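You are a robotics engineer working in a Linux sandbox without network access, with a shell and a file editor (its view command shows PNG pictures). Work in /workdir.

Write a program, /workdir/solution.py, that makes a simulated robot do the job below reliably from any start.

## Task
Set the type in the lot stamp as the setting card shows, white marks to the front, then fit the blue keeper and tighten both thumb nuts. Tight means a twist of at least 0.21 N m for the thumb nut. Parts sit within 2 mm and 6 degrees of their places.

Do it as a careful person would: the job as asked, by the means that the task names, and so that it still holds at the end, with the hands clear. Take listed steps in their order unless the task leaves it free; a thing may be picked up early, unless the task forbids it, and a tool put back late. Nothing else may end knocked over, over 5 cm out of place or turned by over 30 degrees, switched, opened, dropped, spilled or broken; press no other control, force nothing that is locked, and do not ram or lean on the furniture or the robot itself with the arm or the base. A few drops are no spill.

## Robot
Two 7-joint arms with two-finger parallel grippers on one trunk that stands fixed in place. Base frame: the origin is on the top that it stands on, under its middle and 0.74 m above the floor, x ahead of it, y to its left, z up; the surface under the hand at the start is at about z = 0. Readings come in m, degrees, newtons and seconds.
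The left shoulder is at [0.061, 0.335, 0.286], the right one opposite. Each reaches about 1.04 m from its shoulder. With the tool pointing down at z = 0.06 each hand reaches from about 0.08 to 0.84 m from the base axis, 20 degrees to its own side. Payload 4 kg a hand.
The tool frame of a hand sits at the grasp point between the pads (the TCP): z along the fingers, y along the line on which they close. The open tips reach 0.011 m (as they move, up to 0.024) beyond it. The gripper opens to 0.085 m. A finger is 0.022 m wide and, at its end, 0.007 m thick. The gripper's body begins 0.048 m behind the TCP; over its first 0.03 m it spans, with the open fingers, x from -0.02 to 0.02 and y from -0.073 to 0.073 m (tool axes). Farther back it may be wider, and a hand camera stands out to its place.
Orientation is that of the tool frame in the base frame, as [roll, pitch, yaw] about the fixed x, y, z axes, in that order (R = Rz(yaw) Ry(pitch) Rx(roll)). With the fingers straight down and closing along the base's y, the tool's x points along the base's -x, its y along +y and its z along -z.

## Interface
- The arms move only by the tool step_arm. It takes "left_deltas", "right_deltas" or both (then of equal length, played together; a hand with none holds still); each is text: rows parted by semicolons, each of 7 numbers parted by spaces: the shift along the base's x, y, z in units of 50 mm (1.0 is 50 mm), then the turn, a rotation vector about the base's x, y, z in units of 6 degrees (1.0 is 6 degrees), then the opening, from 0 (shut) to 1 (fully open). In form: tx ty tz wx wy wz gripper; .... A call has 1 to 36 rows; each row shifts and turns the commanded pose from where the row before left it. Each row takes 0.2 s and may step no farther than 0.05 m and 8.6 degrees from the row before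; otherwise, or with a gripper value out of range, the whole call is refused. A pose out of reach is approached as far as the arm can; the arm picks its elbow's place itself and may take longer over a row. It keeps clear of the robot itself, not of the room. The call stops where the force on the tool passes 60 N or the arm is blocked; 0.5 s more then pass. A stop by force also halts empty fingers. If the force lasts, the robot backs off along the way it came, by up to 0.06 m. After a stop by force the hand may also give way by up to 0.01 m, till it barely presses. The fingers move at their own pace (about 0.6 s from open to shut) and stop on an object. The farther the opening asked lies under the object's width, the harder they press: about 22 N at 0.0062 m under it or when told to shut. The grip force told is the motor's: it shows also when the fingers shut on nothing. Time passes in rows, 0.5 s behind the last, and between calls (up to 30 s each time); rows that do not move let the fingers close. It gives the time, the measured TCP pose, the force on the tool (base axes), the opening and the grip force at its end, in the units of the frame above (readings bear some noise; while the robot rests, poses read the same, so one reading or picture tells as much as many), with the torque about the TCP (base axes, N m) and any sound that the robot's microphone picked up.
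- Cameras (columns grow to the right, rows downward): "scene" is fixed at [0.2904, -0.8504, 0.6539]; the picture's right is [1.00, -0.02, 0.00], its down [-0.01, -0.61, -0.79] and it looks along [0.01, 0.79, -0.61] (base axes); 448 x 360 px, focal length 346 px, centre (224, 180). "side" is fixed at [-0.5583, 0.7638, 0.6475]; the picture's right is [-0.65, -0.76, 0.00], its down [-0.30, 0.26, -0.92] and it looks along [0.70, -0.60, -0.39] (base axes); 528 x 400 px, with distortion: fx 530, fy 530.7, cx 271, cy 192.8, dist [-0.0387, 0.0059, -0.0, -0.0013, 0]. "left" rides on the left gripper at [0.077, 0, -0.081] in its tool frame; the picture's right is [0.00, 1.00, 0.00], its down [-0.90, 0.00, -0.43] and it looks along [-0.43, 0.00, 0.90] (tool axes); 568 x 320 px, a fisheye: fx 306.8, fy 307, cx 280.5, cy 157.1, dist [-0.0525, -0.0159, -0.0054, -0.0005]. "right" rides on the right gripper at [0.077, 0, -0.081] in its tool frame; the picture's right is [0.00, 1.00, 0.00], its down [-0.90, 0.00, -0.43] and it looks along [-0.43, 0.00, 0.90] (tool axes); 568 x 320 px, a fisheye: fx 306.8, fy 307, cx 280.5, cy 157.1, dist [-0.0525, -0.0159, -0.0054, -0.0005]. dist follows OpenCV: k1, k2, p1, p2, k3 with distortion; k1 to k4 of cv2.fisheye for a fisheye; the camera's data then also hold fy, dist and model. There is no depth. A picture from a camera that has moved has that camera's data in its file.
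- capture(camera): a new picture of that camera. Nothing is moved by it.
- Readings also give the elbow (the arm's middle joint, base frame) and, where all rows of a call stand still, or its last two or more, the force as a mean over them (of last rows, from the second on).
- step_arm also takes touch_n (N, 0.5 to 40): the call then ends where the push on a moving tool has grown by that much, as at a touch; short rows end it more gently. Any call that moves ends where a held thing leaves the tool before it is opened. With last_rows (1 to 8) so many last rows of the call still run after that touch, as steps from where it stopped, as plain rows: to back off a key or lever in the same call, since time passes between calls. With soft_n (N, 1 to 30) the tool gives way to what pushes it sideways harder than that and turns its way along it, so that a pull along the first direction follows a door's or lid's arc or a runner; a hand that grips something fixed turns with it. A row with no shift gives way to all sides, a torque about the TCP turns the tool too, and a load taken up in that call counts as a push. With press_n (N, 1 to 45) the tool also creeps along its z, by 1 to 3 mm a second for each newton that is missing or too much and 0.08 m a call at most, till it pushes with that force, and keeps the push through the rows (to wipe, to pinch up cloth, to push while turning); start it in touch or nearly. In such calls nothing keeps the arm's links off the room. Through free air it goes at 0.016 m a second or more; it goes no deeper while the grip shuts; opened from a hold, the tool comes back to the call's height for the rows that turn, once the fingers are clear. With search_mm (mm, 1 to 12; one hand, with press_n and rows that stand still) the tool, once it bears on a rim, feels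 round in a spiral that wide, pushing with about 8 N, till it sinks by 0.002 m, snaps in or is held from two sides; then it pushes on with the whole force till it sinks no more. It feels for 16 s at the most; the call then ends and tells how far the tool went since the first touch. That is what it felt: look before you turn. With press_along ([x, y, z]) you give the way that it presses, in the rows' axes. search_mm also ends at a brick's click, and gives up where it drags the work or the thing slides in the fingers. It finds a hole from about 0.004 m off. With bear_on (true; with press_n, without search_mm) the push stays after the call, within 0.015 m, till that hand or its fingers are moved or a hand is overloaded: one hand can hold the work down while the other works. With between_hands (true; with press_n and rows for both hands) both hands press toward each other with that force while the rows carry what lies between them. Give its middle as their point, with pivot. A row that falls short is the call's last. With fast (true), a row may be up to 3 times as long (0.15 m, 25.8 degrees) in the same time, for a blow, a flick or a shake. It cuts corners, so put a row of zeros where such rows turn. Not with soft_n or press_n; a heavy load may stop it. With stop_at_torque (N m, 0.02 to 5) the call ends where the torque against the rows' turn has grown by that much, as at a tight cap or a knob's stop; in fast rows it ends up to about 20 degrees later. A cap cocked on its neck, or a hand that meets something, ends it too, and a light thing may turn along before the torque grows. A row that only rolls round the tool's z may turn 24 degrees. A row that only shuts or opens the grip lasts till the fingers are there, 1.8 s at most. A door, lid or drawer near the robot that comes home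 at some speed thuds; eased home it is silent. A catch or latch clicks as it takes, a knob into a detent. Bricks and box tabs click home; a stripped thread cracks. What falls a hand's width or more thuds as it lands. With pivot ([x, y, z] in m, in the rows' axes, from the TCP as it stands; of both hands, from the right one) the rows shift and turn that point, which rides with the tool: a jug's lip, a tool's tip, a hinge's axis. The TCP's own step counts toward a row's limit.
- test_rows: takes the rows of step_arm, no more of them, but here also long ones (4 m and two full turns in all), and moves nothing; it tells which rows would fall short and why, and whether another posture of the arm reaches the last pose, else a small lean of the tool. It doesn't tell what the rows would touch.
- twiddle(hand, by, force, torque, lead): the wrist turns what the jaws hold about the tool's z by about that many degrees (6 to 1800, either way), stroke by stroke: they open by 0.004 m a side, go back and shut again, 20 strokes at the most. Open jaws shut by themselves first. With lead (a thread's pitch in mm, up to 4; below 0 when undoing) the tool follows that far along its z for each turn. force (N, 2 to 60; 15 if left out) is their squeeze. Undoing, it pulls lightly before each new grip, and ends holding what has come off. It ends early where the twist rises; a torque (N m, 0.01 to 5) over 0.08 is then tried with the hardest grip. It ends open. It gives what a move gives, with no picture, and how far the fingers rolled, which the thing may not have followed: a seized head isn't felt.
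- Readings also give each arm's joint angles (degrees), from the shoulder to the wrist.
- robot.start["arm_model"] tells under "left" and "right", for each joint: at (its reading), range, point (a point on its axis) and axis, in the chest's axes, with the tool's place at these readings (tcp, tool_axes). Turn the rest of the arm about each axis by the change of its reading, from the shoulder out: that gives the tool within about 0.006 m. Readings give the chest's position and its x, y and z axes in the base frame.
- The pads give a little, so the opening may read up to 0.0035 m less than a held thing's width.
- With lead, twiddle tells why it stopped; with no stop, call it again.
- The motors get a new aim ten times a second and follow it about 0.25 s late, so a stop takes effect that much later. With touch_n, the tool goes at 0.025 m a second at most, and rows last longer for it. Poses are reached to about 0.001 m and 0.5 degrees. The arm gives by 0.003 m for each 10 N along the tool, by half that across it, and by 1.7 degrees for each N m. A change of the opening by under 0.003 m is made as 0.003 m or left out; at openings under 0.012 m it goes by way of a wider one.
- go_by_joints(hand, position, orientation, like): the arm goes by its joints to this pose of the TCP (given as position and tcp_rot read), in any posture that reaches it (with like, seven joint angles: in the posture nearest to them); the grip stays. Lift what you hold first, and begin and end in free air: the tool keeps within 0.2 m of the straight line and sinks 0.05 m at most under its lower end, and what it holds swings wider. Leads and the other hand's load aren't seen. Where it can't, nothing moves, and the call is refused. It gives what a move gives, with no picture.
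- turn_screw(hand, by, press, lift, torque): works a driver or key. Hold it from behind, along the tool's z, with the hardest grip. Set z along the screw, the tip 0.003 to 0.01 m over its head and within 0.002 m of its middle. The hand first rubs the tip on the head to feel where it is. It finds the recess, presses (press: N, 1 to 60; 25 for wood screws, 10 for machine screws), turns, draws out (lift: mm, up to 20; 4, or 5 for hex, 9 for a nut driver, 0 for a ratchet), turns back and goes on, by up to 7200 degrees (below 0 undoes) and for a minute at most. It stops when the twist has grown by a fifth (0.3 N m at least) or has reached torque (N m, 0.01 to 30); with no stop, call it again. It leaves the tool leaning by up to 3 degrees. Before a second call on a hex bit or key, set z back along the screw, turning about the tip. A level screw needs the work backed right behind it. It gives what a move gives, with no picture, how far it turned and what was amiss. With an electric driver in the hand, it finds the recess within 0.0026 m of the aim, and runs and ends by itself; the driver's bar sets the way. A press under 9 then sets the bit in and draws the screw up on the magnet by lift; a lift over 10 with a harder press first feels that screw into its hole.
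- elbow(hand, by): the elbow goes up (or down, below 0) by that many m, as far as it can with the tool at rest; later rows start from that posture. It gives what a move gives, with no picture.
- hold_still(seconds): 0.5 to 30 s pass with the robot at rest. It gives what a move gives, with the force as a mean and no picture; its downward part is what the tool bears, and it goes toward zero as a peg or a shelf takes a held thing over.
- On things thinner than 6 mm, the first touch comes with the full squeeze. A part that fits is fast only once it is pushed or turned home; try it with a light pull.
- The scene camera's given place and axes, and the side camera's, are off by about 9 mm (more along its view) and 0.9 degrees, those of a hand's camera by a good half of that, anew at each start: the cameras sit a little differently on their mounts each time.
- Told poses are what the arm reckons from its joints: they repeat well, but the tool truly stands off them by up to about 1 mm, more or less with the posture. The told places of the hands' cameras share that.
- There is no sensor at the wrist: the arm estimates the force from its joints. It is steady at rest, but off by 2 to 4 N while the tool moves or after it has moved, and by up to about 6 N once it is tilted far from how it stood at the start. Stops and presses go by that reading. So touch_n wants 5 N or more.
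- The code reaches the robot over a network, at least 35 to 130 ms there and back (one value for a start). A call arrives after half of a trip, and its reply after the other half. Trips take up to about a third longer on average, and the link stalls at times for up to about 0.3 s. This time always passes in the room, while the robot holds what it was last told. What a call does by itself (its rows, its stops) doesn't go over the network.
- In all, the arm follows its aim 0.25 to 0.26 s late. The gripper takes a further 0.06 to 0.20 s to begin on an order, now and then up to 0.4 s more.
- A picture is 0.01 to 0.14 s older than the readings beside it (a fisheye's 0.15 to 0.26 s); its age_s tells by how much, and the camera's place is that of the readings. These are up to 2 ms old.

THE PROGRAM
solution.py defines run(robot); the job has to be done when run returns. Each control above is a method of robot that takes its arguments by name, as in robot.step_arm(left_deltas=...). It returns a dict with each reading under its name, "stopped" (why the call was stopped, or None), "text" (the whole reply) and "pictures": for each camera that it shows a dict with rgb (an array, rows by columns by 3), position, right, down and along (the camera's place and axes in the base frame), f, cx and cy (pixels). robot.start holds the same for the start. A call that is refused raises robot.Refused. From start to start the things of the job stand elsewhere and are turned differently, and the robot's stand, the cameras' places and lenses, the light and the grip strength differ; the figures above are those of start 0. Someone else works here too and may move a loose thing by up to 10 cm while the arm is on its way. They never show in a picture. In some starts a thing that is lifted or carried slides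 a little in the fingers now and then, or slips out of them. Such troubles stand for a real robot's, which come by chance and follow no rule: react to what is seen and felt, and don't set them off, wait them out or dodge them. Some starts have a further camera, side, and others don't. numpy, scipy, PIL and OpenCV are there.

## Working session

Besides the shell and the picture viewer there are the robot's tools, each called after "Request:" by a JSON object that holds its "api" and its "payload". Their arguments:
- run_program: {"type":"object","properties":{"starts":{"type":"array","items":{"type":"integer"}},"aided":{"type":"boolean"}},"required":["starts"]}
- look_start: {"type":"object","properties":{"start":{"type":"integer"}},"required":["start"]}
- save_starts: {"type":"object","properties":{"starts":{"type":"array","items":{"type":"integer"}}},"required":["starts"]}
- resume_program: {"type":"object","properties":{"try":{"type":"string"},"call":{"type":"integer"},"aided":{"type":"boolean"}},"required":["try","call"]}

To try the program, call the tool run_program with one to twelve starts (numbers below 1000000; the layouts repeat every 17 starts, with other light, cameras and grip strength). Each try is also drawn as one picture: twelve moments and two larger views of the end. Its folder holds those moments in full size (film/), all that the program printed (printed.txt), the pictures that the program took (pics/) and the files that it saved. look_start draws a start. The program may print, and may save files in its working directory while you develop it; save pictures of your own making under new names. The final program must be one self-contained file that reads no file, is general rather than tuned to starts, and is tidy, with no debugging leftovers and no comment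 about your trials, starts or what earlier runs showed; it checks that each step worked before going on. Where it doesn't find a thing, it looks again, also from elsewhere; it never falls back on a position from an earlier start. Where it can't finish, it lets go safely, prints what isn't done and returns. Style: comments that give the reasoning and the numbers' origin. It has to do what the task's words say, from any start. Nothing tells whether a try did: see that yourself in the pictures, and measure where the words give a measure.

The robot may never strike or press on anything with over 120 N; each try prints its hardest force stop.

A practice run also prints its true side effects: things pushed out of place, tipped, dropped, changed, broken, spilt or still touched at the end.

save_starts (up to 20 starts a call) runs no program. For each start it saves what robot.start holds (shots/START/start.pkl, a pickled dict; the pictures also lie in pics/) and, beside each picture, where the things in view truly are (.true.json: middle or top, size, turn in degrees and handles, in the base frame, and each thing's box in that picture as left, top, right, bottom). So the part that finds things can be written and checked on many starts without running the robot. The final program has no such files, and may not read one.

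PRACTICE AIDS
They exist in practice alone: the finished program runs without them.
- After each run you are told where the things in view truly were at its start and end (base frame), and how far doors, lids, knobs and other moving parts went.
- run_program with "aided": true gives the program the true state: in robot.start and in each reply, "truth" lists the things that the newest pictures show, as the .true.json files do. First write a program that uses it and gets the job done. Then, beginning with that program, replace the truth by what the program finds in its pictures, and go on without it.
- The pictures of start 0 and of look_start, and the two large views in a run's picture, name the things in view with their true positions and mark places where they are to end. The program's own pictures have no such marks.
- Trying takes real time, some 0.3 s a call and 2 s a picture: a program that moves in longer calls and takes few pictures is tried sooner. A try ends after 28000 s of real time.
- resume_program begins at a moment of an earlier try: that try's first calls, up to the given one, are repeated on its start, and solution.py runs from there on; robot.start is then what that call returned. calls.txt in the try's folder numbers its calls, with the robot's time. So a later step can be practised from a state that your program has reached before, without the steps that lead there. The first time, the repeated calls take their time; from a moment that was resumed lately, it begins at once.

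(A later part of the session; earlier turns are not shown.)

```bash
cd /workdir && cat src/30_arm.py src/40_room.py
```

```text
# --------------------------------------------------------------------------
# One arm: kinematics, routes and moves
# --------------------------------------------------------------------------

JOINT_MARGIN = 4.0      # degrees that a planned way keeps from every joint's end
LOW, HIGH = 0.125, 0.36  # TCP heights: a held part clears the studs; the hand clears the card
CROSSING_GAP = 0.015    # what the hand and its load keep from everything while crossing


def pointing_down(position, like):
    """The tool at position, fingers straight down and closing the same way as in like."""
    yaw = np.degrees(np.arctan2(like[1, 1], like[0, 1])) + 90
    return flat(*position[:2], yaw, position[2]) @ DOWN


class Arm:
    def __init__(self, room, name):
        self.room, self.name = room, name
        start = room.robot.start
        model = start["arm_model"][name]
        chest = pose(start["chest position"], np.array(start["chest axes"]).T)
        self.zero = np.radians(model["at"])
        self.limits = np.radians(model["range"])
        # Near a straight wrist, joints 5 and 7 flip round and end at their stops.
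        self.limits[5, 0] = np.radians(8)
        self.pivots = carry(chest, model["point"])
        self.axes = np.array(model["axis"]) @ chest[:3, :3].T
        self.axes /= norm(self.axes, axis=1, keepdims=True)
        self.rest_tool = chest @ pose(model["tcp"], np.array(model["tool_axes"]).T)
        self.foot = self.pivots[0] * (1, 1, 0)

        self.mount = inverse(self.tool) @ camera_pose(start["pictures"][name])
        self.mount_error = np.eye(4)
        self.mount_doubt = 0.008    # how far the fingers may be from their place in a picture
        self.aim = self.tool        # the commanded pose
        self.fixes = 1              # how many readings that is a mean of
        self.grip = FULL_OPENING    # the opening last asked for
        self.load = None            # the part that it holds,
        self.hold = None            # that part's frame in the tool's,
        self.load_width = None      # the opening when it was gripped,
        self.load_origin = None     # and its frame then
        self.way_back = []          # from where it has stepped aside to
        self.dead_ends = []         # poses that it has tried for in vain
        self.calibrated = False     # whether its camera's true place has been found

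    def reading(self, what):
        return self.room.readings[f"{self.name}_{what}"]

    @property
    def tool(self):
        angles = Rotation.from_euler("xyz", self.reading("tcp_rot"), degrees=True)
        return pose(self.reading("position"), angles.as_matrix())

    @property
    def joints(self):
        return np.radians(self.reading("joint angles"))

    @property
    def opening(self):
        return self.reading("grip_width")

    # ---- kinematics

    def forward(self, joints):
        """The tool's pose, the Jacobian and the joints' places."""
        frame, pivots, axes = np.eye(4), [], []
        for pivot, axis, angle in zip(self.pivots, self.axes, joints - self.zero):
            pivots.append(frame[:3, :3] @ pivot + frame[:3, 3])
            axes.append(frame[:3, :3] @ axis)
            rotation = rotation_of(axis * angle)
            frame = frame @ pose(pivot - rotation @ pivot, rotation)
        tool, pivots, axes = frame @ self.rest_tool, np.array(pivots), np.array(axes)
        return tool, np.vstack([np.cross(axes, tool[:3, 3] - pivots).T, axes.T]), pivots

    def follow(self, joints, path):
        """Joint angles along a path. The arm's controller takes the least joint motion for
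        each step, and so does this; None if it loses the path."""
        trace, start = [], self.forward(joints)[0]
        for end in path:
            for goal in between(start, end, 0.05, 15):
                for _ in range(6):
                    tool, jacobian, _ = self.forward(joints)
                    error = np.concatenate(difference(tool, goal))
                    if norm(error) < 0.001:
                        break
                    joints = joints + jacobian.T @ np.linalg.solve(
                        jacobian @ jacobian.T + 1e-4 * np.eye(6), error)
                else:
                    return None
                trace.append(joints)
            start = end
        return np.array(trace)

    def margin(self, trace):
        """The least room, in degrees, that any joint has along a trace."""
        if trace is None:
            return -np.inf
        links = np.array([self.forward(joints)[2][2:6] for joints in trace[::-3]])
        # 0.06 m: the links' radius and a little.
        if min((wall.distance(links).min() for wall in self.room.walls), default=1) < 0.06:
            return -np.inf
        # The elbow's stretched end leaves the arm stiff and slow, so it counts half.
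        low, high = trace - self.limits[:, 0], self.limits[:, 1] - trace
        low[:, 3] /= 2
        return np.degrees(min(low.min(), high.min()))

    def posture(self, path):
        """Joint angles for a path's first pose from which the arm can follow the rest,
        elbow up if that will do; None if there are none."""
        wrist = carry(path[0], (0, 0, -0.31))
        shoulder = self.pivots[1]
        # The wrist's centre is 0.31 m behind the TCP; the links are 0.42 and 0.31 m long.
        for goal in path:
            if not 0.24 < norm(carry(goal, (0, 0, -0.31)) - shoulder) < 0.735:
                return None
        bearing = np.arctan2(*(wrist - shoulder)[1::-1])
        best, best_margin = None, JOINT_MARGIN
        for swivel in (0, -35, 35, -70, 70):
            seed = np.radians([0, 30, swivel, 90, 0, 60, 0.0])
            place = self.forward(seed)[2][5] - shoulder
            seed[0] = (bearing - np.arctan2(place[1], place[0])) * self.axes[0, 2]
            # Roll the hand first, so that the other joints need not help with that.
            tool = self.forward(seed)[0]
            seed[6] = difference(tool, path[0])[1] @ self.forward(seed)[1][3:, 6]
            trace = self.follow(seed, path[:1])
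            if trace is None:
                continue
            joints = (trace[-1] + np.pi) % (2 * np.pi) - np.pi
            margin = self.margin(self.follow(joints, path))
            if margin > best_margin:
                best, best_margin = joints, margin
            if best_margin > 10:
                break
        return best

    # ---- routes

    def clearance(self, poses, opening=None, ignore=(), loaded=True):
        """The least distance between the hand, at these poses, and the room's things."""
        points = hand_points(round(self.opening if opening is None else opening, 3))
        if self.load is not None and loaded:
            points = np.vstack([points, carry(self.hold, self.load.shape.points[::3])])
        return self.room.clearance(np.array([carry(p, points) for p in poses]), ignore)

    def crossings(self, start, end):
        """Ways from one raised pose to another: turning either way round, on an arc about the
        arm's foot (which keeps the reach even) or straight, tilted or held upright."""
        closing = [np.degrees(np.arctan2(p[1, 1], p[0, 1])) for p in (start, end)]
        short = (closing[1] - closing[0] + 180) % 360 - 180
        upright = [pointing_down(p[:3, 3], p) for p in (start, end)]
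        for (first, last), arc, yaw in itertools.product(
                ((start, end), upright), (True, False), (short, short - np.copysign(360, short))):
            move, spin = difference(first, pose(last[:3, 3], turn(Z, -yaw)[:3, :3] @ last[:3, :3]))
            a, b = (complex(*(p[:2, 3] - self.foot[:2])) for p in (first, last))
            count = int(max(norm(move) / 0.04, abs(yaw) / 20, np.degrees(norm(spin)) / 15)) + 1
            way = [first]
            for share in np.arange(1, count + 1) / count:
                step = advance(first, move * share, spin * share)
                step[:3, :3] = turn(Z, yaw * share)[:3, :3] @ step[:3, :3]
                if arc:
                    spot = (abs(a) + (abs(b) - abs(a)) * share) * np.exp(
                        1j * (np.angle(a) + np.angle(b / a) * share))
                    step[:2, 3] = self.foot[:2] + (spot.real, spot.imag)
                way.append(step)
            yield [start, *way, end]

    def route(self, target, onward, margin=JOINT_MARGIN):
        """A way up, across and down to target, from which the onward poses can follow."""
        here, tested = self.tool, 0
        for height in (LOW, 0.16, 0.22, HIGH):
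            up, over = (at_height(p, max(height, p[2, 3])) for p in (here, target))
            # Next to the trunk the way's ends are themselves closer than the usual gap.
            gap = np.clip(self.clearance([up, over]) - 0.002, 0.003, CROSSING_GAP)
            for way in self.crossings(up, over):
                if self.clearance(way) < gap:
                    continue
                trace = self.follow(self.joints, way + [target, *onward])
                # The first steps only leave the place where the arm already is.
                if trace is None or self.margin(trace[min(3, len(trace) - 1):]) < margin:
                    continue
                if self.passes(way + [target, *onward]):
                    return way + [target]
                tested += 1
                if tested == 5:
                    return None
        return None

    def passes(self, path):
        """Whether the robot itself finds the whole path in reach and clear of its own parts."""
        ends = path[:1] + path[1:-6][::len(path) // 26 + 1] + path[1:][-6:]
        return "fall short" not in self.room.ask("test_rows", **self.text(self.steps(ends)))["text"]

    def travel(self, target, onward=()):
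        """Go to target over the things on the bench, by way of a new posture if need be."""
        self.claim(target[:3, 3])
        way = self.route(target, onward)
        for remedy in (self.come_back, self.lift_elbow, lambda: self.new_posture(target, onward)):
            if way is None and remedy():
                way = self.route(target, onward)
        if way is None:
            self.dead_ends.append([target, *onward][-1])
            raise Trouble(f"the {self.name} arm finds no way to {target[:3, 3].round(3)}")
        self.way_back = []
        self.go(way, stride=0.025 if self.load else 0.045)

    def claim(self, *spots):
        """Have the other arm leave room for this one to go to these spots."""
        self.room.worker = self
        for other in self.room.arms:
            if other is not self:
                other.make_way(self, [self.tool[:3, 3], *spots])

    def lift_elbow(self):
        """The elbow drifts sideways from move to move; tells whether it had to be set up."""
        raised, swivel = np.degrees(self.joints[1:3])
        # With the upper arm near upright there is no telling which way is up for the elbow.
        if raised < 20 or not 25 < abs(swivel) < 120:
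            return False
        self.call("elbow", by=0.3)
        return True

    def come_back(self):
        """Retrace the way by which the arm stepped aside; tells whether there was one."""
        way, self.way_back = self.way_back, []
        if way:
            self.claim(*(step[:3, 3] for step in way[::3]))
            self.go(way, stride=0.045, strict=False)
        return bool(way)

    def new_posture(self, target, onward):
        """Take up the posture that suits target; tells whether that could be done. It is only
        done high over the middle of the bench, where the wide swing meets nothing."""
        way = carry(self.room.chase.frame, (0, -0.12, 0)) - self.foot
        hub = self.foot + 0.42 * way / norm(way) + HIGH * Z
        goal = pointing_down(hub, target)
        joints = self.posture([target, *onward])
        if joints is None:
            return False
        trace = self.follow(joints, next(self.crossings(at_height(target, LOW), goal)))
        if trace is None:
            return False
        self.claim(hub, target[:3, 3])
        ways = (self.route(pointing_down(hub, turn(Z, change) @ self.tool), (), margin)
                for margin in (JOINT_MARGIN, -15) for change in (0, 45, -45, 90, -90, 180))
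        way = next(filter(None, ways), None)
        if way is None:
            return False
        self.go(way, stride=0.03, strict=False)
        if norm(self.tool[:3, 3] - hub) > 0.08:
            return False
        like = np.clip(trace[-1], self.limits[:, 0] + 0.1, self.limits[:, 1] - 0.1)
        angles = Rotation.from_matrix(goal[:3, :3]).as_euler("xyz", degrees=True)
        try:
            return not self.call("go_by_joints", position=hub.tolist(), orientation=angles.tolist(),
                                 like=np.degrees(like).tolist())["stopped"]
        except Trouble:
            return False

    def make_way(self, worker, spots):
        """Swing aside, high up, if the other arm needs room to reach these spots."""
        spots = [*spots, *carry(self.room.chase.frame, [(x, 0, 0) for x in STUDS])]
        lane = np.vstack([np.linspace(worker.foot, spot, 12) for spot in spots])[:, :2]

        def gap(place):
            # Each hand reaches out up to 0.11 m with its camera; 0.34 m leaves plenty.
            return min(norm(lane - place[:2], axis=1).min(), 0.34)

        here = self.tool
        if gap(here[:3, 3]) > 0.28 and here[2, 3] > LOW:
            return
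        bearing = np.degrees(np.arctan2(*(here[:3, 3] - self.foot)[1::-1]))
        # At 0.4 m the upper arm stays off the upright, where joints 1 and 3 trade places.
        places = [(carry(flat(*self.foot[:2], angle), (radius, 0, HIGH)), angle - bearing, radius)
                  for angle in range(-120, 121, 15) for radius in (0.4, 0.28)]
        places.sort(key=lambda place: (-gap(place[0]), -place[2], abs(place[1])))
        for place, swing, _ in places:
            if gap(place) < gap(here[:3, 3]) + 0.03 and here[2, 3] > HIGH - 0.05:
                return
            for change in (swing, swing + 90, swing - 90):
                target = pointing_down(place, turn(Z, change) @ here)
                way = self.clearance([target]) > 0.03 and self.route(target, ())
                if way:
                    self.way_back = way[-2::-1] + self.way_back
                    self.go(way, stride=0.045)
                    return

    # ---- moves

    def steps(self, poses):
        return [np.concatenate(difference(a, b)) for a, b in zip([self.aim, *poses], poses)]

    def text(self, steps):
        """Steps (shift, rotation vector) as the argument that step_arm takes."""
        rows = [[*step[:3] / 0.05, *np.degrees(step[3:]) / 6, self.grip / FULL_OPENING]
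                for step in steps]
        return {f"{self.name}_deltas": ";".join(" ".join(f"{v:.5f}" for v in r) for r in rows)}

    def call(self, control, **arguments):
        """One of the robot's own routines; where it leaves the commanded pose is not told."""
        reply = self.room.ask(control, hand=self.name, **arguments)
        self.aim, self.fixes = self.tool, 1
        return reply

    def play(self, steps, **options):
        """Send steps; gives the reason if the robot stopped them.

        Rows count from the commanded pose, round which the joints stick and slip by 0.3 mm.
        So that pose is kept by dead reckoning and as a running mean over the readings."""
        for first in range(0, len(steps), 36):
            batch = steps[first:first + 36]
            stopped = self.room.ask("step_arm", **self.text(batch), **options)["stopped"]
            for step in batch:
                self.aim = advance(self.aim, step[:3], step[3:])
            move, spin = difference(self.aim, self.tool)
            if stopped or norm(move) > 0.0015 or norm(spin) > 0.02:
                self.fixes = 0
            if np.any(batch) or not self.fixes:
                self.fixes = min(self.fixes + 1, 5)
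                self.aim = advance(self.aim, move / self.fixes, spin / self.fixes)
            if stopped and self.load and "left the tool" in stopped:
                raise Trouble(f"the {self.load.name} has slipped out of the fingers")
            if stopped:
                return stopped
        return None

    def line(self, path, stride, swing=8):
        """Steps along straight lines through the poses of path."""
        return self.steps([step for start, end in zip([self.aim, *path], path)
                           for step in between(start, end, stride, swing)])

    def go(self, path, stride=0.02, strict=True):
        """Through the poses of path, in free air."""
        # A reading taken under load is off by the arm's give, and so is the move after it.
        for way in (path, path[-1:]):
            stopped = self.play(self.line(way, stride))
            move, spin = difference(self.tool, path[-1])
            if stopped or norm(move) < 0.002 and norm(spin) < 0.03:
                break
        if stopped or strict and (norm(move) > 0.004 or norm(spin) > 0.04):
            raise Trouble(f"the {self.name} arm did not arrive: {stopped or 'it fell short'}")

    def feel(self, path, force, stride=0.002):
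        """Through the poses of path till the push has grown by force; tells whether it did.
        The stop comes 0.25 s late, which at 2 mm a row adds another 8 N."""
        return self.play(self.line(path, stride, 2), touch_n=force) is not None

        self.grip = opening
        self.play([np.zeros(6)] * 3)

    def look(self):
        """A picture at rest: the fisheye's are up to 0.26 s old."""
        self.room.ask("hold_still", seconds=0.6)
        picture = self.room.ask("capture", camera=self.name)["pictures"][self.name]
        return View(picture, self, self.opening)


# --------------------------------------------------------------------------
# What is known of the bench
# --------------------------------------------------------------------------

class Room:
    def __init__(self, robot):
        self.robot, self.readings = robot, dict(robot.start)
        self.walls = []         # tall things that the arm's links must miss too
        self.things = []        # the parts on the bench
        self.chase = None
        self.fitted = {}        # the parts that are in the stamp, with their frames in its frame
        self.overview = []      # pictures from high up
        self.worker = None      # the arm that moved last
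        self.arms = [Arm(self, "left"), Arm(self, "right")]
        # As the hand cameras show it: a plate on a pedestal, a mast that leans back from
        # that, and the columns that the arms stand on.
        self.trunk = Thing(Shape(
            [((-0.12, -0.03, 0.088), (0.075, 0.03, 0.109)),
             ((-0.3, -0.025, 0.1), (0.03, 0.025, 0.8))],
            [(0, 0, 0.049, 0, 0.09)] + [(*arm.foot[:2], 0.052, 0, 0.29) for arm in self.arms]),
            np.eye(4))

    def ask(self, control, **arguments):
        """Call the robot and keep its newest readings."""
        try:
            reply = getattr(self.robot, control)(**arguments)
        except self.robot.Refused as refusal:
            raise Trouble(f"{control} was refused: {refusal}") from None
        self.readings.update(reply)
        return reply

    @property
    def hands(self):
        """The arms that can be used, the one at work first."""
        arms = [arm for arm in self.arms if arm.calibrated] or self.arms
        return sorted(arms, key=lambda arm: arm is not self.worker)

    def forget(self, part):
        self.things = [thing for thing in self.things if thing is not part]

    def note(self, part, frame):
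        """The part is at rest there."""
        self.forget(part)
        part.frame = frame
        self.things.append(part)

    def chase_looks(self, frame):
        """The chase's outline, its finer edges and what hides them, if it is at frame.
        Once the row is full its pockets mislead, and once the keeper is on, that is what shows."""
        inside = [Thing(part.shape, frame @ local) for part, local in self.fitted.items()
                  if part.shape is not KEEPER]
        if len(self.fitted) > len(POCKETS):
            return COVERED_CHASE, COVERED_CHASE, inside
        return CHASE_OUTLINE, CHASE if len(inside) < len(POCKETS) else FULL_CHASE, inside

    def move_chase(self, frame):
        """The chase stands loose, and what is fitted goes with it."""
        self.chase.frame = frame
        for part, local in self.fitted.items():
            part.frame = frame @ local

    @property
    def obstacles(self):
        return [self.trunk, *self.walls, *self.things]

    def clearance(self, points, ignore=()):
        """The least distance of the points from the bench and what stands on it."""
        points = points.reshape(-1, 3)
        # The bench is level and flat, so a millimetre and a half over it is as good as five.
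        lowest = points[:, 2].min()
        least = lowest + 0.0036 if lowest > 0.0014 else 0.0
        least = min(least, self.trunk.distance(points).min() - 0.012)
        for wall in self.walls:
            least = min(least, wall.distance(points).min() - 0.003)
        low = points[points[:, 2] < STUD_TOP + 0.04]
        for thing in self.things:
            near = low[norm(low[:, :2] - thing.middle[:2], axis=1) < thing.shape.radius + 0.04]
            if len(near) and thing not in ignore:
                least = min(least, thing.distance(near).min())
        return least
```

```bash
cd /workdir && cat src/50_survey.py src/60_grasp.py
```

```text
# --------------------------------------------------------------------------
# Looking round
# --------------------------------------------------------------------------

FRONT, LEFT, RIGHT, BACK = -90, 180, 0, 90      # sides of the chase, as yaws in its frame
# From 0.44 m a picture takes in about 1 m along the bench and 0.4 m across it. The first
# four of these points (chase's frame) cover the bench; the rest see behind things.
STATIONS = [(0, 0.12), (-0.25, -0.08), (0, -0.2), (0.3, -0.08),
            (0.35, 0.12), (-0.35, 0.12), (0.4, -0.25), (-0.4, -0.25)]
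WALL = 0.33     # the bench's back wall is 0.36 m behind the chase's middle


def observe(room, point, distance, sides=(FRONT, RIGHT, LEFT, BACK), tilts=(20, 5), arms=None):
    """A picture of a point from that far off, with the camera on the first of these sides
    of the hand that an arm can manage; None if none can."""
    for arm in arms or room.hands:
        for side, tilt in itertools.product(sides, tilts):
            attitude = turn(Z, heading(room.chase.frame) + side) @ DOWN @ turn(Y, tilt)
            # Aim 6 degrees off the picture's middle, away from the fingers.
            camera = attitude @ arm.mount @ turn(X, 6)
            tool = shift(*(point - camera[:3, 3] - distance * camera[:3, 2])) @ attitude
            if (tool[2, 3] < LOW - 0.02 or arm.clearance([tool], FULL_OPENING) < CROSSING_GAP
                    or arm.posture([tool]) is None):
                continue
            try:
                arm.grip = arm.grip if arm.load else FULL_OPENING
                arm.travel(tool)
            except Trouble:
                continue
            return arm.look()
    return None


def look_down(room, point, sides=(FRONT, RIGHT, LEFT, BACK)):
    view = observe(room, point * (1, 1, 0), 0.44, sides)
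    room.overview += [view] if view else []


def search(room, what, finder, stations=STATIONS[4:] + STATIONS):
    """What finder makes of the overview; while that is nothing, add to the overview."""
    for index, station in enumerate([*stations, None]):
        found = finder(room.overview) if room.overview else None
        if found:
            return found
        if station is not None:
            sides = (FRONT, RIGHT, LEFT, BACK) if index < 4 else (RIGHT, LEFT, BACK, FRONT)
            look_down(room, carry(room.chase.frame, (*station, 0)), sides)
    raise Trouble(f"cannot find {what}")


def find_chase(room):
    """Till the chase is found nothing is known of the room, so the hands look from over
    their own places: raised, then tilted and turned about the wrist."""
    for arm in room.arms:
        arm.go([at_height(arm.tool, max(HIGH, arm.tool[2, 3]))], stride=0.04, strict=False)
    views = {arm: [] for arm in room.arms}
    for step in (np.eye(4), turn(Y, 25), turn(Y, -25) @ turn(Z, 60), turn(Z, -120)):
        for arm in room.arms:
            arm.go([arm.tool @ shift(z=-0.31) @ step @ shift(z=0.31)], stride=0.04, strict=False)
            views[arm].append(arm.look())
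            # The whole chase gives a contrast over 0.8, parts of the card up to 0.6.
            for contrast, frame in find_bars(views[arm], GREY, (0.280, 0.056), CHASE_TOP)[:1]:
                if contrast > 0.75:
                    # Its front is the side that faces the robot.
                    frame = frame @ turn(Z, 180 * (frame[:3, 1] @ frame[:3, 3] < 0))
                    room.chase = Thing(CHASE, frame, "chase")
                    room.things.append(room.chase)
                    return
    raise Trouble("cannot find the chase")


def find_card(room):
    """By the strip of paper along its lower edge, which has the mat in front of it."""
    yaws = [heading(room.chase.frame) + change for change in range(-30, 31, 2)]

    def finder(views):
        bars = find_bars(views, GREY, (0.420, 0.024), 0.006, yaws, open_back=True)
        return [frame for contrast, frame in bars if contrast > 0.78]

    frame = search(room, "the setting card", finder)[0] @ shift(y=-0.012) @ CARD_STANCE
    frame, _ = fit(CARD, frame, room.overview, loose(0.01, 0.01, 0.01, 1, 1, 1), (6, 4, 2))
    return Thing(CARD, frame, "card")


def chase_guesses(room, views):
    """Where the chase was thought to be and, if the views show its top, where that is."""
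    if len(room.fitted) > len(POCKETS):
        bars = find_bars(views, BLUE, (0.276, KEEPER_WIDTH), KEEPER_TOP)
    else:
        bars = find_bars(views, GREY, (0.280, 0.056), CHASE_TOP)
    frames = [frame for contrast, frame in bars[:1] if contrast > 0.6 - 0.3 * bool(room.fitted)]
    return [room.chase.frame] + [aligned(frame, room.chase.frame) for frame in frames]


def aligned(frame, other):
    """The frame of a thing that looks the same from both ends, turned the way of another."""
    return frame @ turn(Z, 180 * (frame[:3, 0] @ other[:3, 0] < 0))


def calibrate_camera(room, arm):
    """From views of the empty chase. An arm whose camera cannot be made to fit is not used."""
    views = [view for view in room.overview if view.arm is arm]
    for near in (0.22, 0.25):
        # Only views from far apart tell a turn of the camera from a turn of the chase.
        for side, x, distance in ((LEFT, 0, near + 0.04), (FRONT, -0.1, near), (FRONT, 0.1, near),
                                  (RIGHT, 0, near)):
            point = carry(room.chase.frame, (x, 0, CHASE_TOP))
            looks = (observe(room, point, distance + more, (side,), (0, 15), [arm])
                     for more in (0, 0.08))
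            views += itertools.islice(filter(None, looks), 1)
        if len(views) < 3:
            continue
        frame, support = calibrate(arm, chase_guesses(room, views)[-1], views)
        if support > 0.75:
            room.move_chase(frame)
            arm.calibrated, arm.mount_doubt = True, 0.0012
            return
        arm.mount_error = np.eye(4)


def read_card(room, card):
    """The sign for each pocket, from the card's row "from the front"; None for a spacer."""
    middle = carry(card.frame, (0, FRONT_ROW + 0.04, 0))
    for distance, tilts in ((0.30, (-15, 0)), (0.36, (0, 15)), (0.42, (-10, 15))):
        view = observe(room, middle, distance, (FRONT,), tilts)
        if view is None:
            continue
        frame, support = fit(CARD, card.frame, [view], loose(0.01, 0.01, 0.01, 2, 2, 2),
                             (8, 5, 3, 1.5))
        ends = [(x, FRONT_ROW + y, 0) for x in CELLS for y in (-0.018, 0.018)]
        if support > 0.7 and view.sees(carry(frame, ends)).all():
            card.frame = frame
            return [card_glyph(view, frame @ shift(x, FRONT_ROW)) for x in CELLS]
    raise Trouble("cannot read the setting card")


def find_holders(room):
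    """Add the wooden holders that the overview shows and that are not yet known."""
    holders = []
    for contrast, frame in find_bars(room.overview, WOOD, (0.206, 0.040), HOLDER_TOP):
        known = any(thing.shape is HOLDER and apart(thing.frame, frame) < 0.05
                    for thing in room.things)
        # A holder with its type gives over 0.65, a wooden bench's edge about 0.4.
        if contrast > 0.55 and not known:
            frame, _ = fit(HOLDER, aligned(frame, room.chase.frame), room.overview,
                           loose(0.005, 0.005, yaw=2), (4, 2, 1.5))
            holders.append(Thing(HOLDER, frame, "holder"))
    room.things += holders
    return holders


def type_in(room, holder):
    """The pieces that stand in a holder, each with the pictures that show it."""
    point = carry(holder.frame, (0, 0, 0.035))
    # A slanting view from the front shows the marks, a steep one the faces.
    looks = [observe(room, point, 0.19, (FRONT,), (-25, -12)),
             observe(room, point, 0.21, (FRONT, RIGHT, LEFT), (12, 0))]
    views = list(filter(None, looks)) or room.overview
    pieces = []
    for x in HOLDER_SEATS:
        frame = holder.frame @ shift(x, 0, HOLDER_FLOOR)
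        core = carry(frame, [(a, b, 0.032) for a in (-0.003, 0.003) for b in (-0.003, 0.003)])
        if np.mean([view.paint(core, view.shows(GREY)) for view in views]) > 0:
            frame, _ = fit(TYPE, frame, views, loose(0.002, 0.002, yaw=2), others=[holder])
            pieces.append(Thing(TYPE, frame, "piece of type"))
    room.things += pieces
    return [(piece, views) for piece in pieces]


def find_type(room, glyphs):
    """The piece of type for each of the signs: the best pairing over all the pieces."""
    pieces = []

    def finder(_):
        for holder in find_holders(room):
            pieces.extend(type_in(room, holder))
        if len(pieces) < len(glyphs):
            return None
        scores = np.array([[[resemblance(glyph, piece.frame @ turn(Z, way), views)
                             for way in (0, 180)] for piece, views in pieces] for glyph in glyphs])
        signs, chosen = linear_sum_assignment(scores.max(2), maximize=True)
        if scores.max(2)[signs, chosen].min() < 0.5:
            return None
        for sign, index in zip(signs, chosen):
            piece = pieces[index][0]
            piece.glyph = glyphs[sign]
            piece.frame = piece.frame @ turn(Z, 180 * scores[sign, index].argmax())
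        return [pieces[index][0] for index in chosen]

    return search(room, "all the type that the card asks for", finder)


def find_keeper(room):
    def finder(views):
        # Its slot shows the mat, so the whole keeper gives a contrast of only 0.67.
        for contrast, frame in find_bars(views, BLUE, (0.276, KEEPER_WIDTH), KEEPER_THICK)[:1]:
            frame, support = fit(KEEPER, frame, views, loose(0.005, 0.005, yaw=3), (4, 2, 1.5))
            if contrast > 0.5 and support > 0.5:
                return [frame]
        return None

    return search(room, "the keeper", finder)[0]


def sightings(room, views, shape):
    """Places where the views show what may be a part of this shape that is not yet known,
    as (how clearly, pose), the clearest first."""
    if shape is KEEPER:
        return [(contrast, shift(z=0.03) @ frame)
                for contrast, frame in find_bars(views, BLUE, (0.276, KEEPER_WIDTH), 0.02)]
    points = lattice((0, 0), 0.7, 0.005, (0.012, 0.04))
    points = carry(room.chase.frame, points[(points[:, 1] < WALL) & (points[:, 1] > -0.45)])
    images = [appearance(view, shape, room.things) for view in views]
    strength, found = blobs(views, images, points, [room.trunk, *room.walls]), []
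    # Type gives 0.12 to 0.3 and shadows up to 0.13; brass over 0.3 and wood up to 0.2.
    while strength.max() > 0.07:
        peak = points[strength.argmax()]
        found.append((strength.max(), pose(peak)))
        strength[norm(points[:, :2] - peak[:2], axis=1) < 0.03] = 0
    return found


def study(room, shapes, place):
    """The part at a place, from close pictures of two or more sides; None if there is none."""
    point, size = place[:3, 3], shapes[0].radius
    known = [thing for thing in room.obstacles if thing.distance(point) < 0.13 + size]
    views, part, cover, support = [], None, 0, 0
    for arm, distance, side in itertools.product(room.hands, (0.2, 0.3),
                                                 (RIGHT, FRONT, LEFT, BACK)):
        view = observe(room, point, distance + size, (side,), (0, 15, -15, 35), [arm])
        if view is None or not view.sees(point[None], [room.trunk, *room.walls]).all():
            continue
        views.append(view)
        if len(views) > 1:
            part, cover, support = recognise(shapes, place, views, known)
            if cover < 0.15 or len(views) == 4:
                break
            # Two views do for a part that is plainly flat on the bench.
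            plain = abs(part.shape.span(part.frame)[0]) < 0.0005 and lean(part.frame) % 90 < 0.5
            if support > 0.72 and (plain or len(views) == 3):
                break
    return part if support > 0.55 and cover > 0.2 else None


def find_brass(room, spacers, nuts):
    """Add the brass parts that lie about, till there are so many spacers and nuts."""
    tried = []

    def finder(views):
        while True:
            brass = [thing for thing in room.things if thing.shape in (SPACER, NUT)]
            kinds = [thing.shape for thing in brass]
            if kinds.count(SPACER) >= spacers and kinds.count(NUT) >= nuts:
                return brass
            places = [place for strength, place in sightings(room, views, NUT) if strength > 0.15
                      and all(apart(place, other) > 0.01 for other in tried)]
            if not places:
                return None
            tried.append(places[0])
            part = study(room, (SPACER, NUT), places[0])
            if part:
                part.name = "thumb nut" if part.shape is NUT else "spacer"
                room.things.append(part)

    return search(room, "the spacers and the thumb nuts", finder)


def survey(room):
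    """Find everything. Gives the parts in the order of their fitting: the row, keeper, nuts."""
    find_chase(room)
    chase = room.chase.frame
    wall = Thing(Shape([((-2, WALL, 0), (2, 1, 2))]), chase, "wall")
    # Till the card is found, keep above its 0.27 m wherever it may stand.
    room.walls = [wall, Thing(Shape([((-0.45, 0.08, 0), (0.45, WALL, 0.28))]), chase)]
    main = room.worker = min(room.arms, key=lambda arm: norm(arm.foot - carry(chase, 0.05 * X)))
    for station in STATIONS[:4]:
        look_down(room, carry(chase, (*station, 0)))
    card = find_card(room)
    room.walls = [wall, card]

    for arm in sorted(room.arms, key=lambda arm: arm is main):
        calibrate_camera(room, arm)
    if not any(arm.calibrated for arm in room.arms):
        raise Trouble("the cameras' pictures do not fit the chase")
    glyphs = read_card(room, card)
    keeper = Thing(KEEPER, find_keeper(room), "keeper")
    room.things.append(keeper)
    pieces = find_type(room, [glyph for glyph in glyphs if glyph is not None])
    brass = find_brass(room, len(glyphs) - len(pieces), len(STUDS))
    spacers, nuts = ([part for part in brass if part.shape is shape] for shape in (SPACER, NUT))
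    row = [(spacers if glyph is None else pieces).pop(0) for glyph in glyphs]
    return [*row, keeper, *nuts[:len(STUDS)]]


# --------------------------------------------------------------------------
# Ways to hold a part, and the choice between them
# --------------------------------------------------------------------------

PAD_HALF = 0.011        # half a finger's width
SLACK = 0.009           # how much wider than the part the jaws come down
TIP_GAP = 0.0016        # between fingertips and bench: the tool is within 1 mm of its reading
CHANGE_OF_HANDS = 2.0   # what it costs to call in the other arm; 10 degrees of lean cost 1


Grasp = collections.namedtuple("Grasp", "tool width")    # the tool's pose in the part's frame


def grasp_at(x, z, tilt, width):
    """The grasp with the fingertips' middle at (x, 0, z) of the part's frame. A positive tilt,
    about the closing line, raises the camera."""
    return Grasp(shift(x, 0, z) @ DOWN @ turn(Y, tilt) @ shift(z=-tip_reach(width)), width)


def kept_above(grasp, frame, level):
    """The grasp, drawn back till the fingertips' corners are above level with the part there."""
    tool = frame @ grasp.tool
    corners = [(x, y, tip_reach(grasp.width)) for x in (-PAD_HALF, PAD_HALF)
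               for y in (-grasp.width / 2 - 0.012, grasp.width / 2 + 0.012)]
    short = max(level - carry(tool, corners)[:, 2].min(), 0)
    return Grasp(inverse(frame) @ drawn_back(tool, short), grasp.width)


def setting_grasps(shape):
    """Grasps with which a part can be put in its final place."""
    if shape is NUT:
        # By its upper half: with the nut home, the turning fingers pass 3 mm over the type.
        return [grasp_at(0, 0.008, 0, NUT_WIDTH)]
    if shape is KEEPER:
        return [kept_above(grasp_at(0, 0, tilt, KEEPER_WIDTH), np.eye(4), TIP_GAP)
                for tilt in (0, -10, -20)]
    # Across the row, the camera over the pockets still empty. The fingers end 2.4 mm above
    # the chase and 2 mm short of the neighbour's shank, whose face is 10 mm from the middle.
    grasps = []
    for tilt in (0, -8, 8, -16, 16):
        x = PAD_HALF * (np.cos(np.radians(tilt)) + np.tan(np.radians(max(tilt, 0)))) - 0.008
        grasps.append(kept_above(grasp_at(x, 0, tilt, SHANK[1]), np.eye(4), 0.015))
    return grasps


def moving_grasps(shape):
    """Every grasp worth trying on a part that may lie anyhow: across it or from end to end,
    from all round, at the pads' middle or nearer their edges, with the tips more or less deep."""
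    turns = [turn(Z, side) for side in range(0, 360, {NUT: 30, KEEPER: 180}.get(shape, 90))]
    turns += [turn(X, 90), turn(X, -90)] * (shape in (TYPE, SPACER))
    aside = 0.03 if shape is KEEPER else 0.006
    for axes, tilt, x, depth in itertools.product(turns, range(0, 360, 15), (0, -aside, aside),
                                                  (0.006, 0)):
        width = round(np.ptp(shape.corners @ axes[:3, 1]), 3)
        yield Grasp(pose(shape.middle) @ axes @ turn(Y, tilt) @ DOWN
                    @ shift(x, 0, depth - tip_reach(width)), width)


def bite(shape, grasp):
    """The area, in square millimetres, over which each pad bears on the part."""
    pad = lattice((0, 0), PAD_HALF - 0.001, 0.002, [0])[:, [0, 2, 1]]
    pad += (tip_reach(grasp.width) - PAD_HALF) * Z
    return min(4 * (shape.distance(carry(grasp.tool, pad + y * Y)) < 0).sum()
               for y in (grasp.width / 2 - 0.001, 0.001 - grasp.width / 2))


def likenesses(shape):
    """The turns that leave a part looking the same."""
    if shape is TYPE:
        return [np.eye(4)]
    return [turn(Z, angle) for angle in range(0, 360, 30 if shape is NUT else 180)]


def slant(tool):
    return 180 - lean(tool)


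def drawn_back(tool, height):
    """The tool raised by height, within the plane of its pads."""
    up = Z - tool[2, 1] * tool[:3, 1]
    return pose(up * height / up[2]) @ tool


def overhead(tool, least=0.04):
    """The tool drawn back to the height at which it crosses the bench."""
    return drawn_back(tool, max(LOW - tool[2, 3], least))


class Move:
    """One arm takes a part with a grasp and puts it down at goal."""

    def __init__(self, arm, part, grasp, goal, cost=0.0):
        self.arm, self.part, self.grasp, self.goal = arm, part, grasp, goal
        self.pick, self.place = part.frame @ grasp.tool, goal @ grasp.tool
        self.cost = (cost + (slant(self.pick) + slant(self.place)) / 20
                     + CHANGE_OF_HANDS * (arm is not arm.room.worker))

    def crowding(self, tool):
        """The cost of the open hand's way down to a pose: the fingers need a millimetre of
        room and like five; the rest of the hand, whose size is less sure, likes twenty."""
        way = [drawn_back(tool, height) for height in (0, 0.01, 0.025, 0.045, 0.07)]
        gap = self.arm.clearance(way, self.grasp.width + SLACK, [self.part], loaded=False)
        if gap < 0.001:
            return np.inf
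        body = self.arm.room.clearance(carry(tool, HAND_BODY), [self.part])
        return 2 * max(0, 1 - gap / 0.005) + 2 * max(0, 1 - body / 0.02)

    def strain(self, tool):
        """No cost if the arm can come down on a pose, else an endless one."""
        possible = (not any(np.allclose(end, tool, atol=0.01) for end in self.arm.dead_ends)
                    and self.arm.posture([overhead(tool), tool]) is not None)
        return 0.0 if possible else np.inf


def cheapest(moves, held=False):
    """The cheapest of the moves that has room and is in reach; None if there is none. The
    tests are slow, so each is made only when a move's turn has come, and is then kept."""
    costs = {}
    queue = sorted((move.cost, index, 0) for index, move in enumerate(moves))
    while queue:
        cost, index, done = heapq.heappop(queue)
        move = moves[index]
        if done == 4:
            return move
        tool = move.place if done % 2 or held else move.pick
        # Room is a matter of a millimetre, reach of a centimetre.
        test, key = ((move.crowding, (move.grasp.width, *tool.round(4).flat)) if done < 2
                     else (move.strain, (move.arm, *tool.round(2).flat)))
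        if key not in costs:
            costs[key] = test(tool)
        if costs[key] < np.inf:
            heapq.heappush(queue, (cost + costs[key], index, done + 1))
    return None


def direct_move(room, part, goal):
    """The easiest move that takes a part straight to its goal; None if there is none."""
    if lean(part.frame) > 10 or part.tumbled:
        return None
    return cheapest([Move(arm, part, Grasp(same @ tool, width), goal @ inverse(same))
                     for arm in room.hands for tool, width in setting_grasps(part.shape)
                     for same in likenesses(part.shape)])


def free_spots(room, part):
    """Upright poses on the bench in front of the chase, with room for the hand all round:
    the best place, and the next best that lie well apart, each with four headings."""
    rated = []
    for x, y in itertools.product(np.arange(-0.2, 0.21, 0.04), np.arange(-0.26, -0.07, 0.02)):
        spot = levelled(room.chase.frame @ shift(x, y))
        points = carry(spot, part.shape.corners) * (1, 1, 0) + 0.004 * Z
        points = np.linspace(points, points.mean(0), 8)
        gap = min(thing.distance(points).min() for thing in room.obstacles if thing is not part)
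        reach = [norm(spot[:3, 3] - arm.foot) for arm in room.arms]
        # With the tool upright an arm works best from 0.3 to 0.6 m off its foot.
        awkward = sum(max(0.3 - r, r - 0.6, 0) for r in reach)
        if gap > 0.015:
            rated.append((20 * max(0.045 - gap, 0) + 3 * awkward + apart(spot, part.frame), spot))
    spots = []
    for _, spot in sorted(rated, key=lambda entry: entry[0]):
        if all(apart(spot, other) > 0.07 for other in spots):
            spots.append(spot)
    sides = (0, 180) if part.shape is KEEPER else (0, 90, 180, 270)
    return [spot @ turn(Z, side) for spot in spots[:3] for side in sides]


def on_bench(shape, attitude):
    """The frame of a shape that is turned like attitude and rests over the origin."""
    frame = pose(rotation=attitude[:3, :3]) @ shift(*-shape.middle)
    return shift(z=-shape.span(frame)[0]) @ frame


def detour(room, part):
    """The easiest move that puts a part on a free spot, for a better grasp from there. Camera
    and wrist keep the hand within 35 degrees one way and 65 the other, so it turns a part by a
    quarter at most: a piece that is head down or hemmed in is first laid on its side."""
    shape, spots, moves = part.shape, free_spots(room, part), []
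    floor = shape.span(part.frame)[0] + TIP_GAP
    picks = [kept_above(grasp, part.frame, floor) for grasp in moving_grasps(shape)
             if slant(part.frame @ grasp.tool) < 66]
    attitudes = [(np.eye(4), 0)]
    if shape in (TYPE, SPACER) and not part.set_aside:
        attitudes += [(turn(axis, way), 5) for axis in (X, Y) for way in (90, -90)]
    for attitude, cost in attitudes:
        stance = on_bench(shape, attitude)
        for grasp in picks:
            if slant(stance @ grasp.tool) < 66:
                grasp = kept_above(grasp, stance, TIP_GAP)
                # The grasp that sets type bears on 130 square millimetres.
                area = bite(shape, grasp)
                moves += [Move(arm, part, grasp, spot @ stance, cost + 100 / area + rank / 20)
                          for rank, spot in enumerate(spots) for arm in room.hands if area >= 60]
    return cheapest(moves)
```

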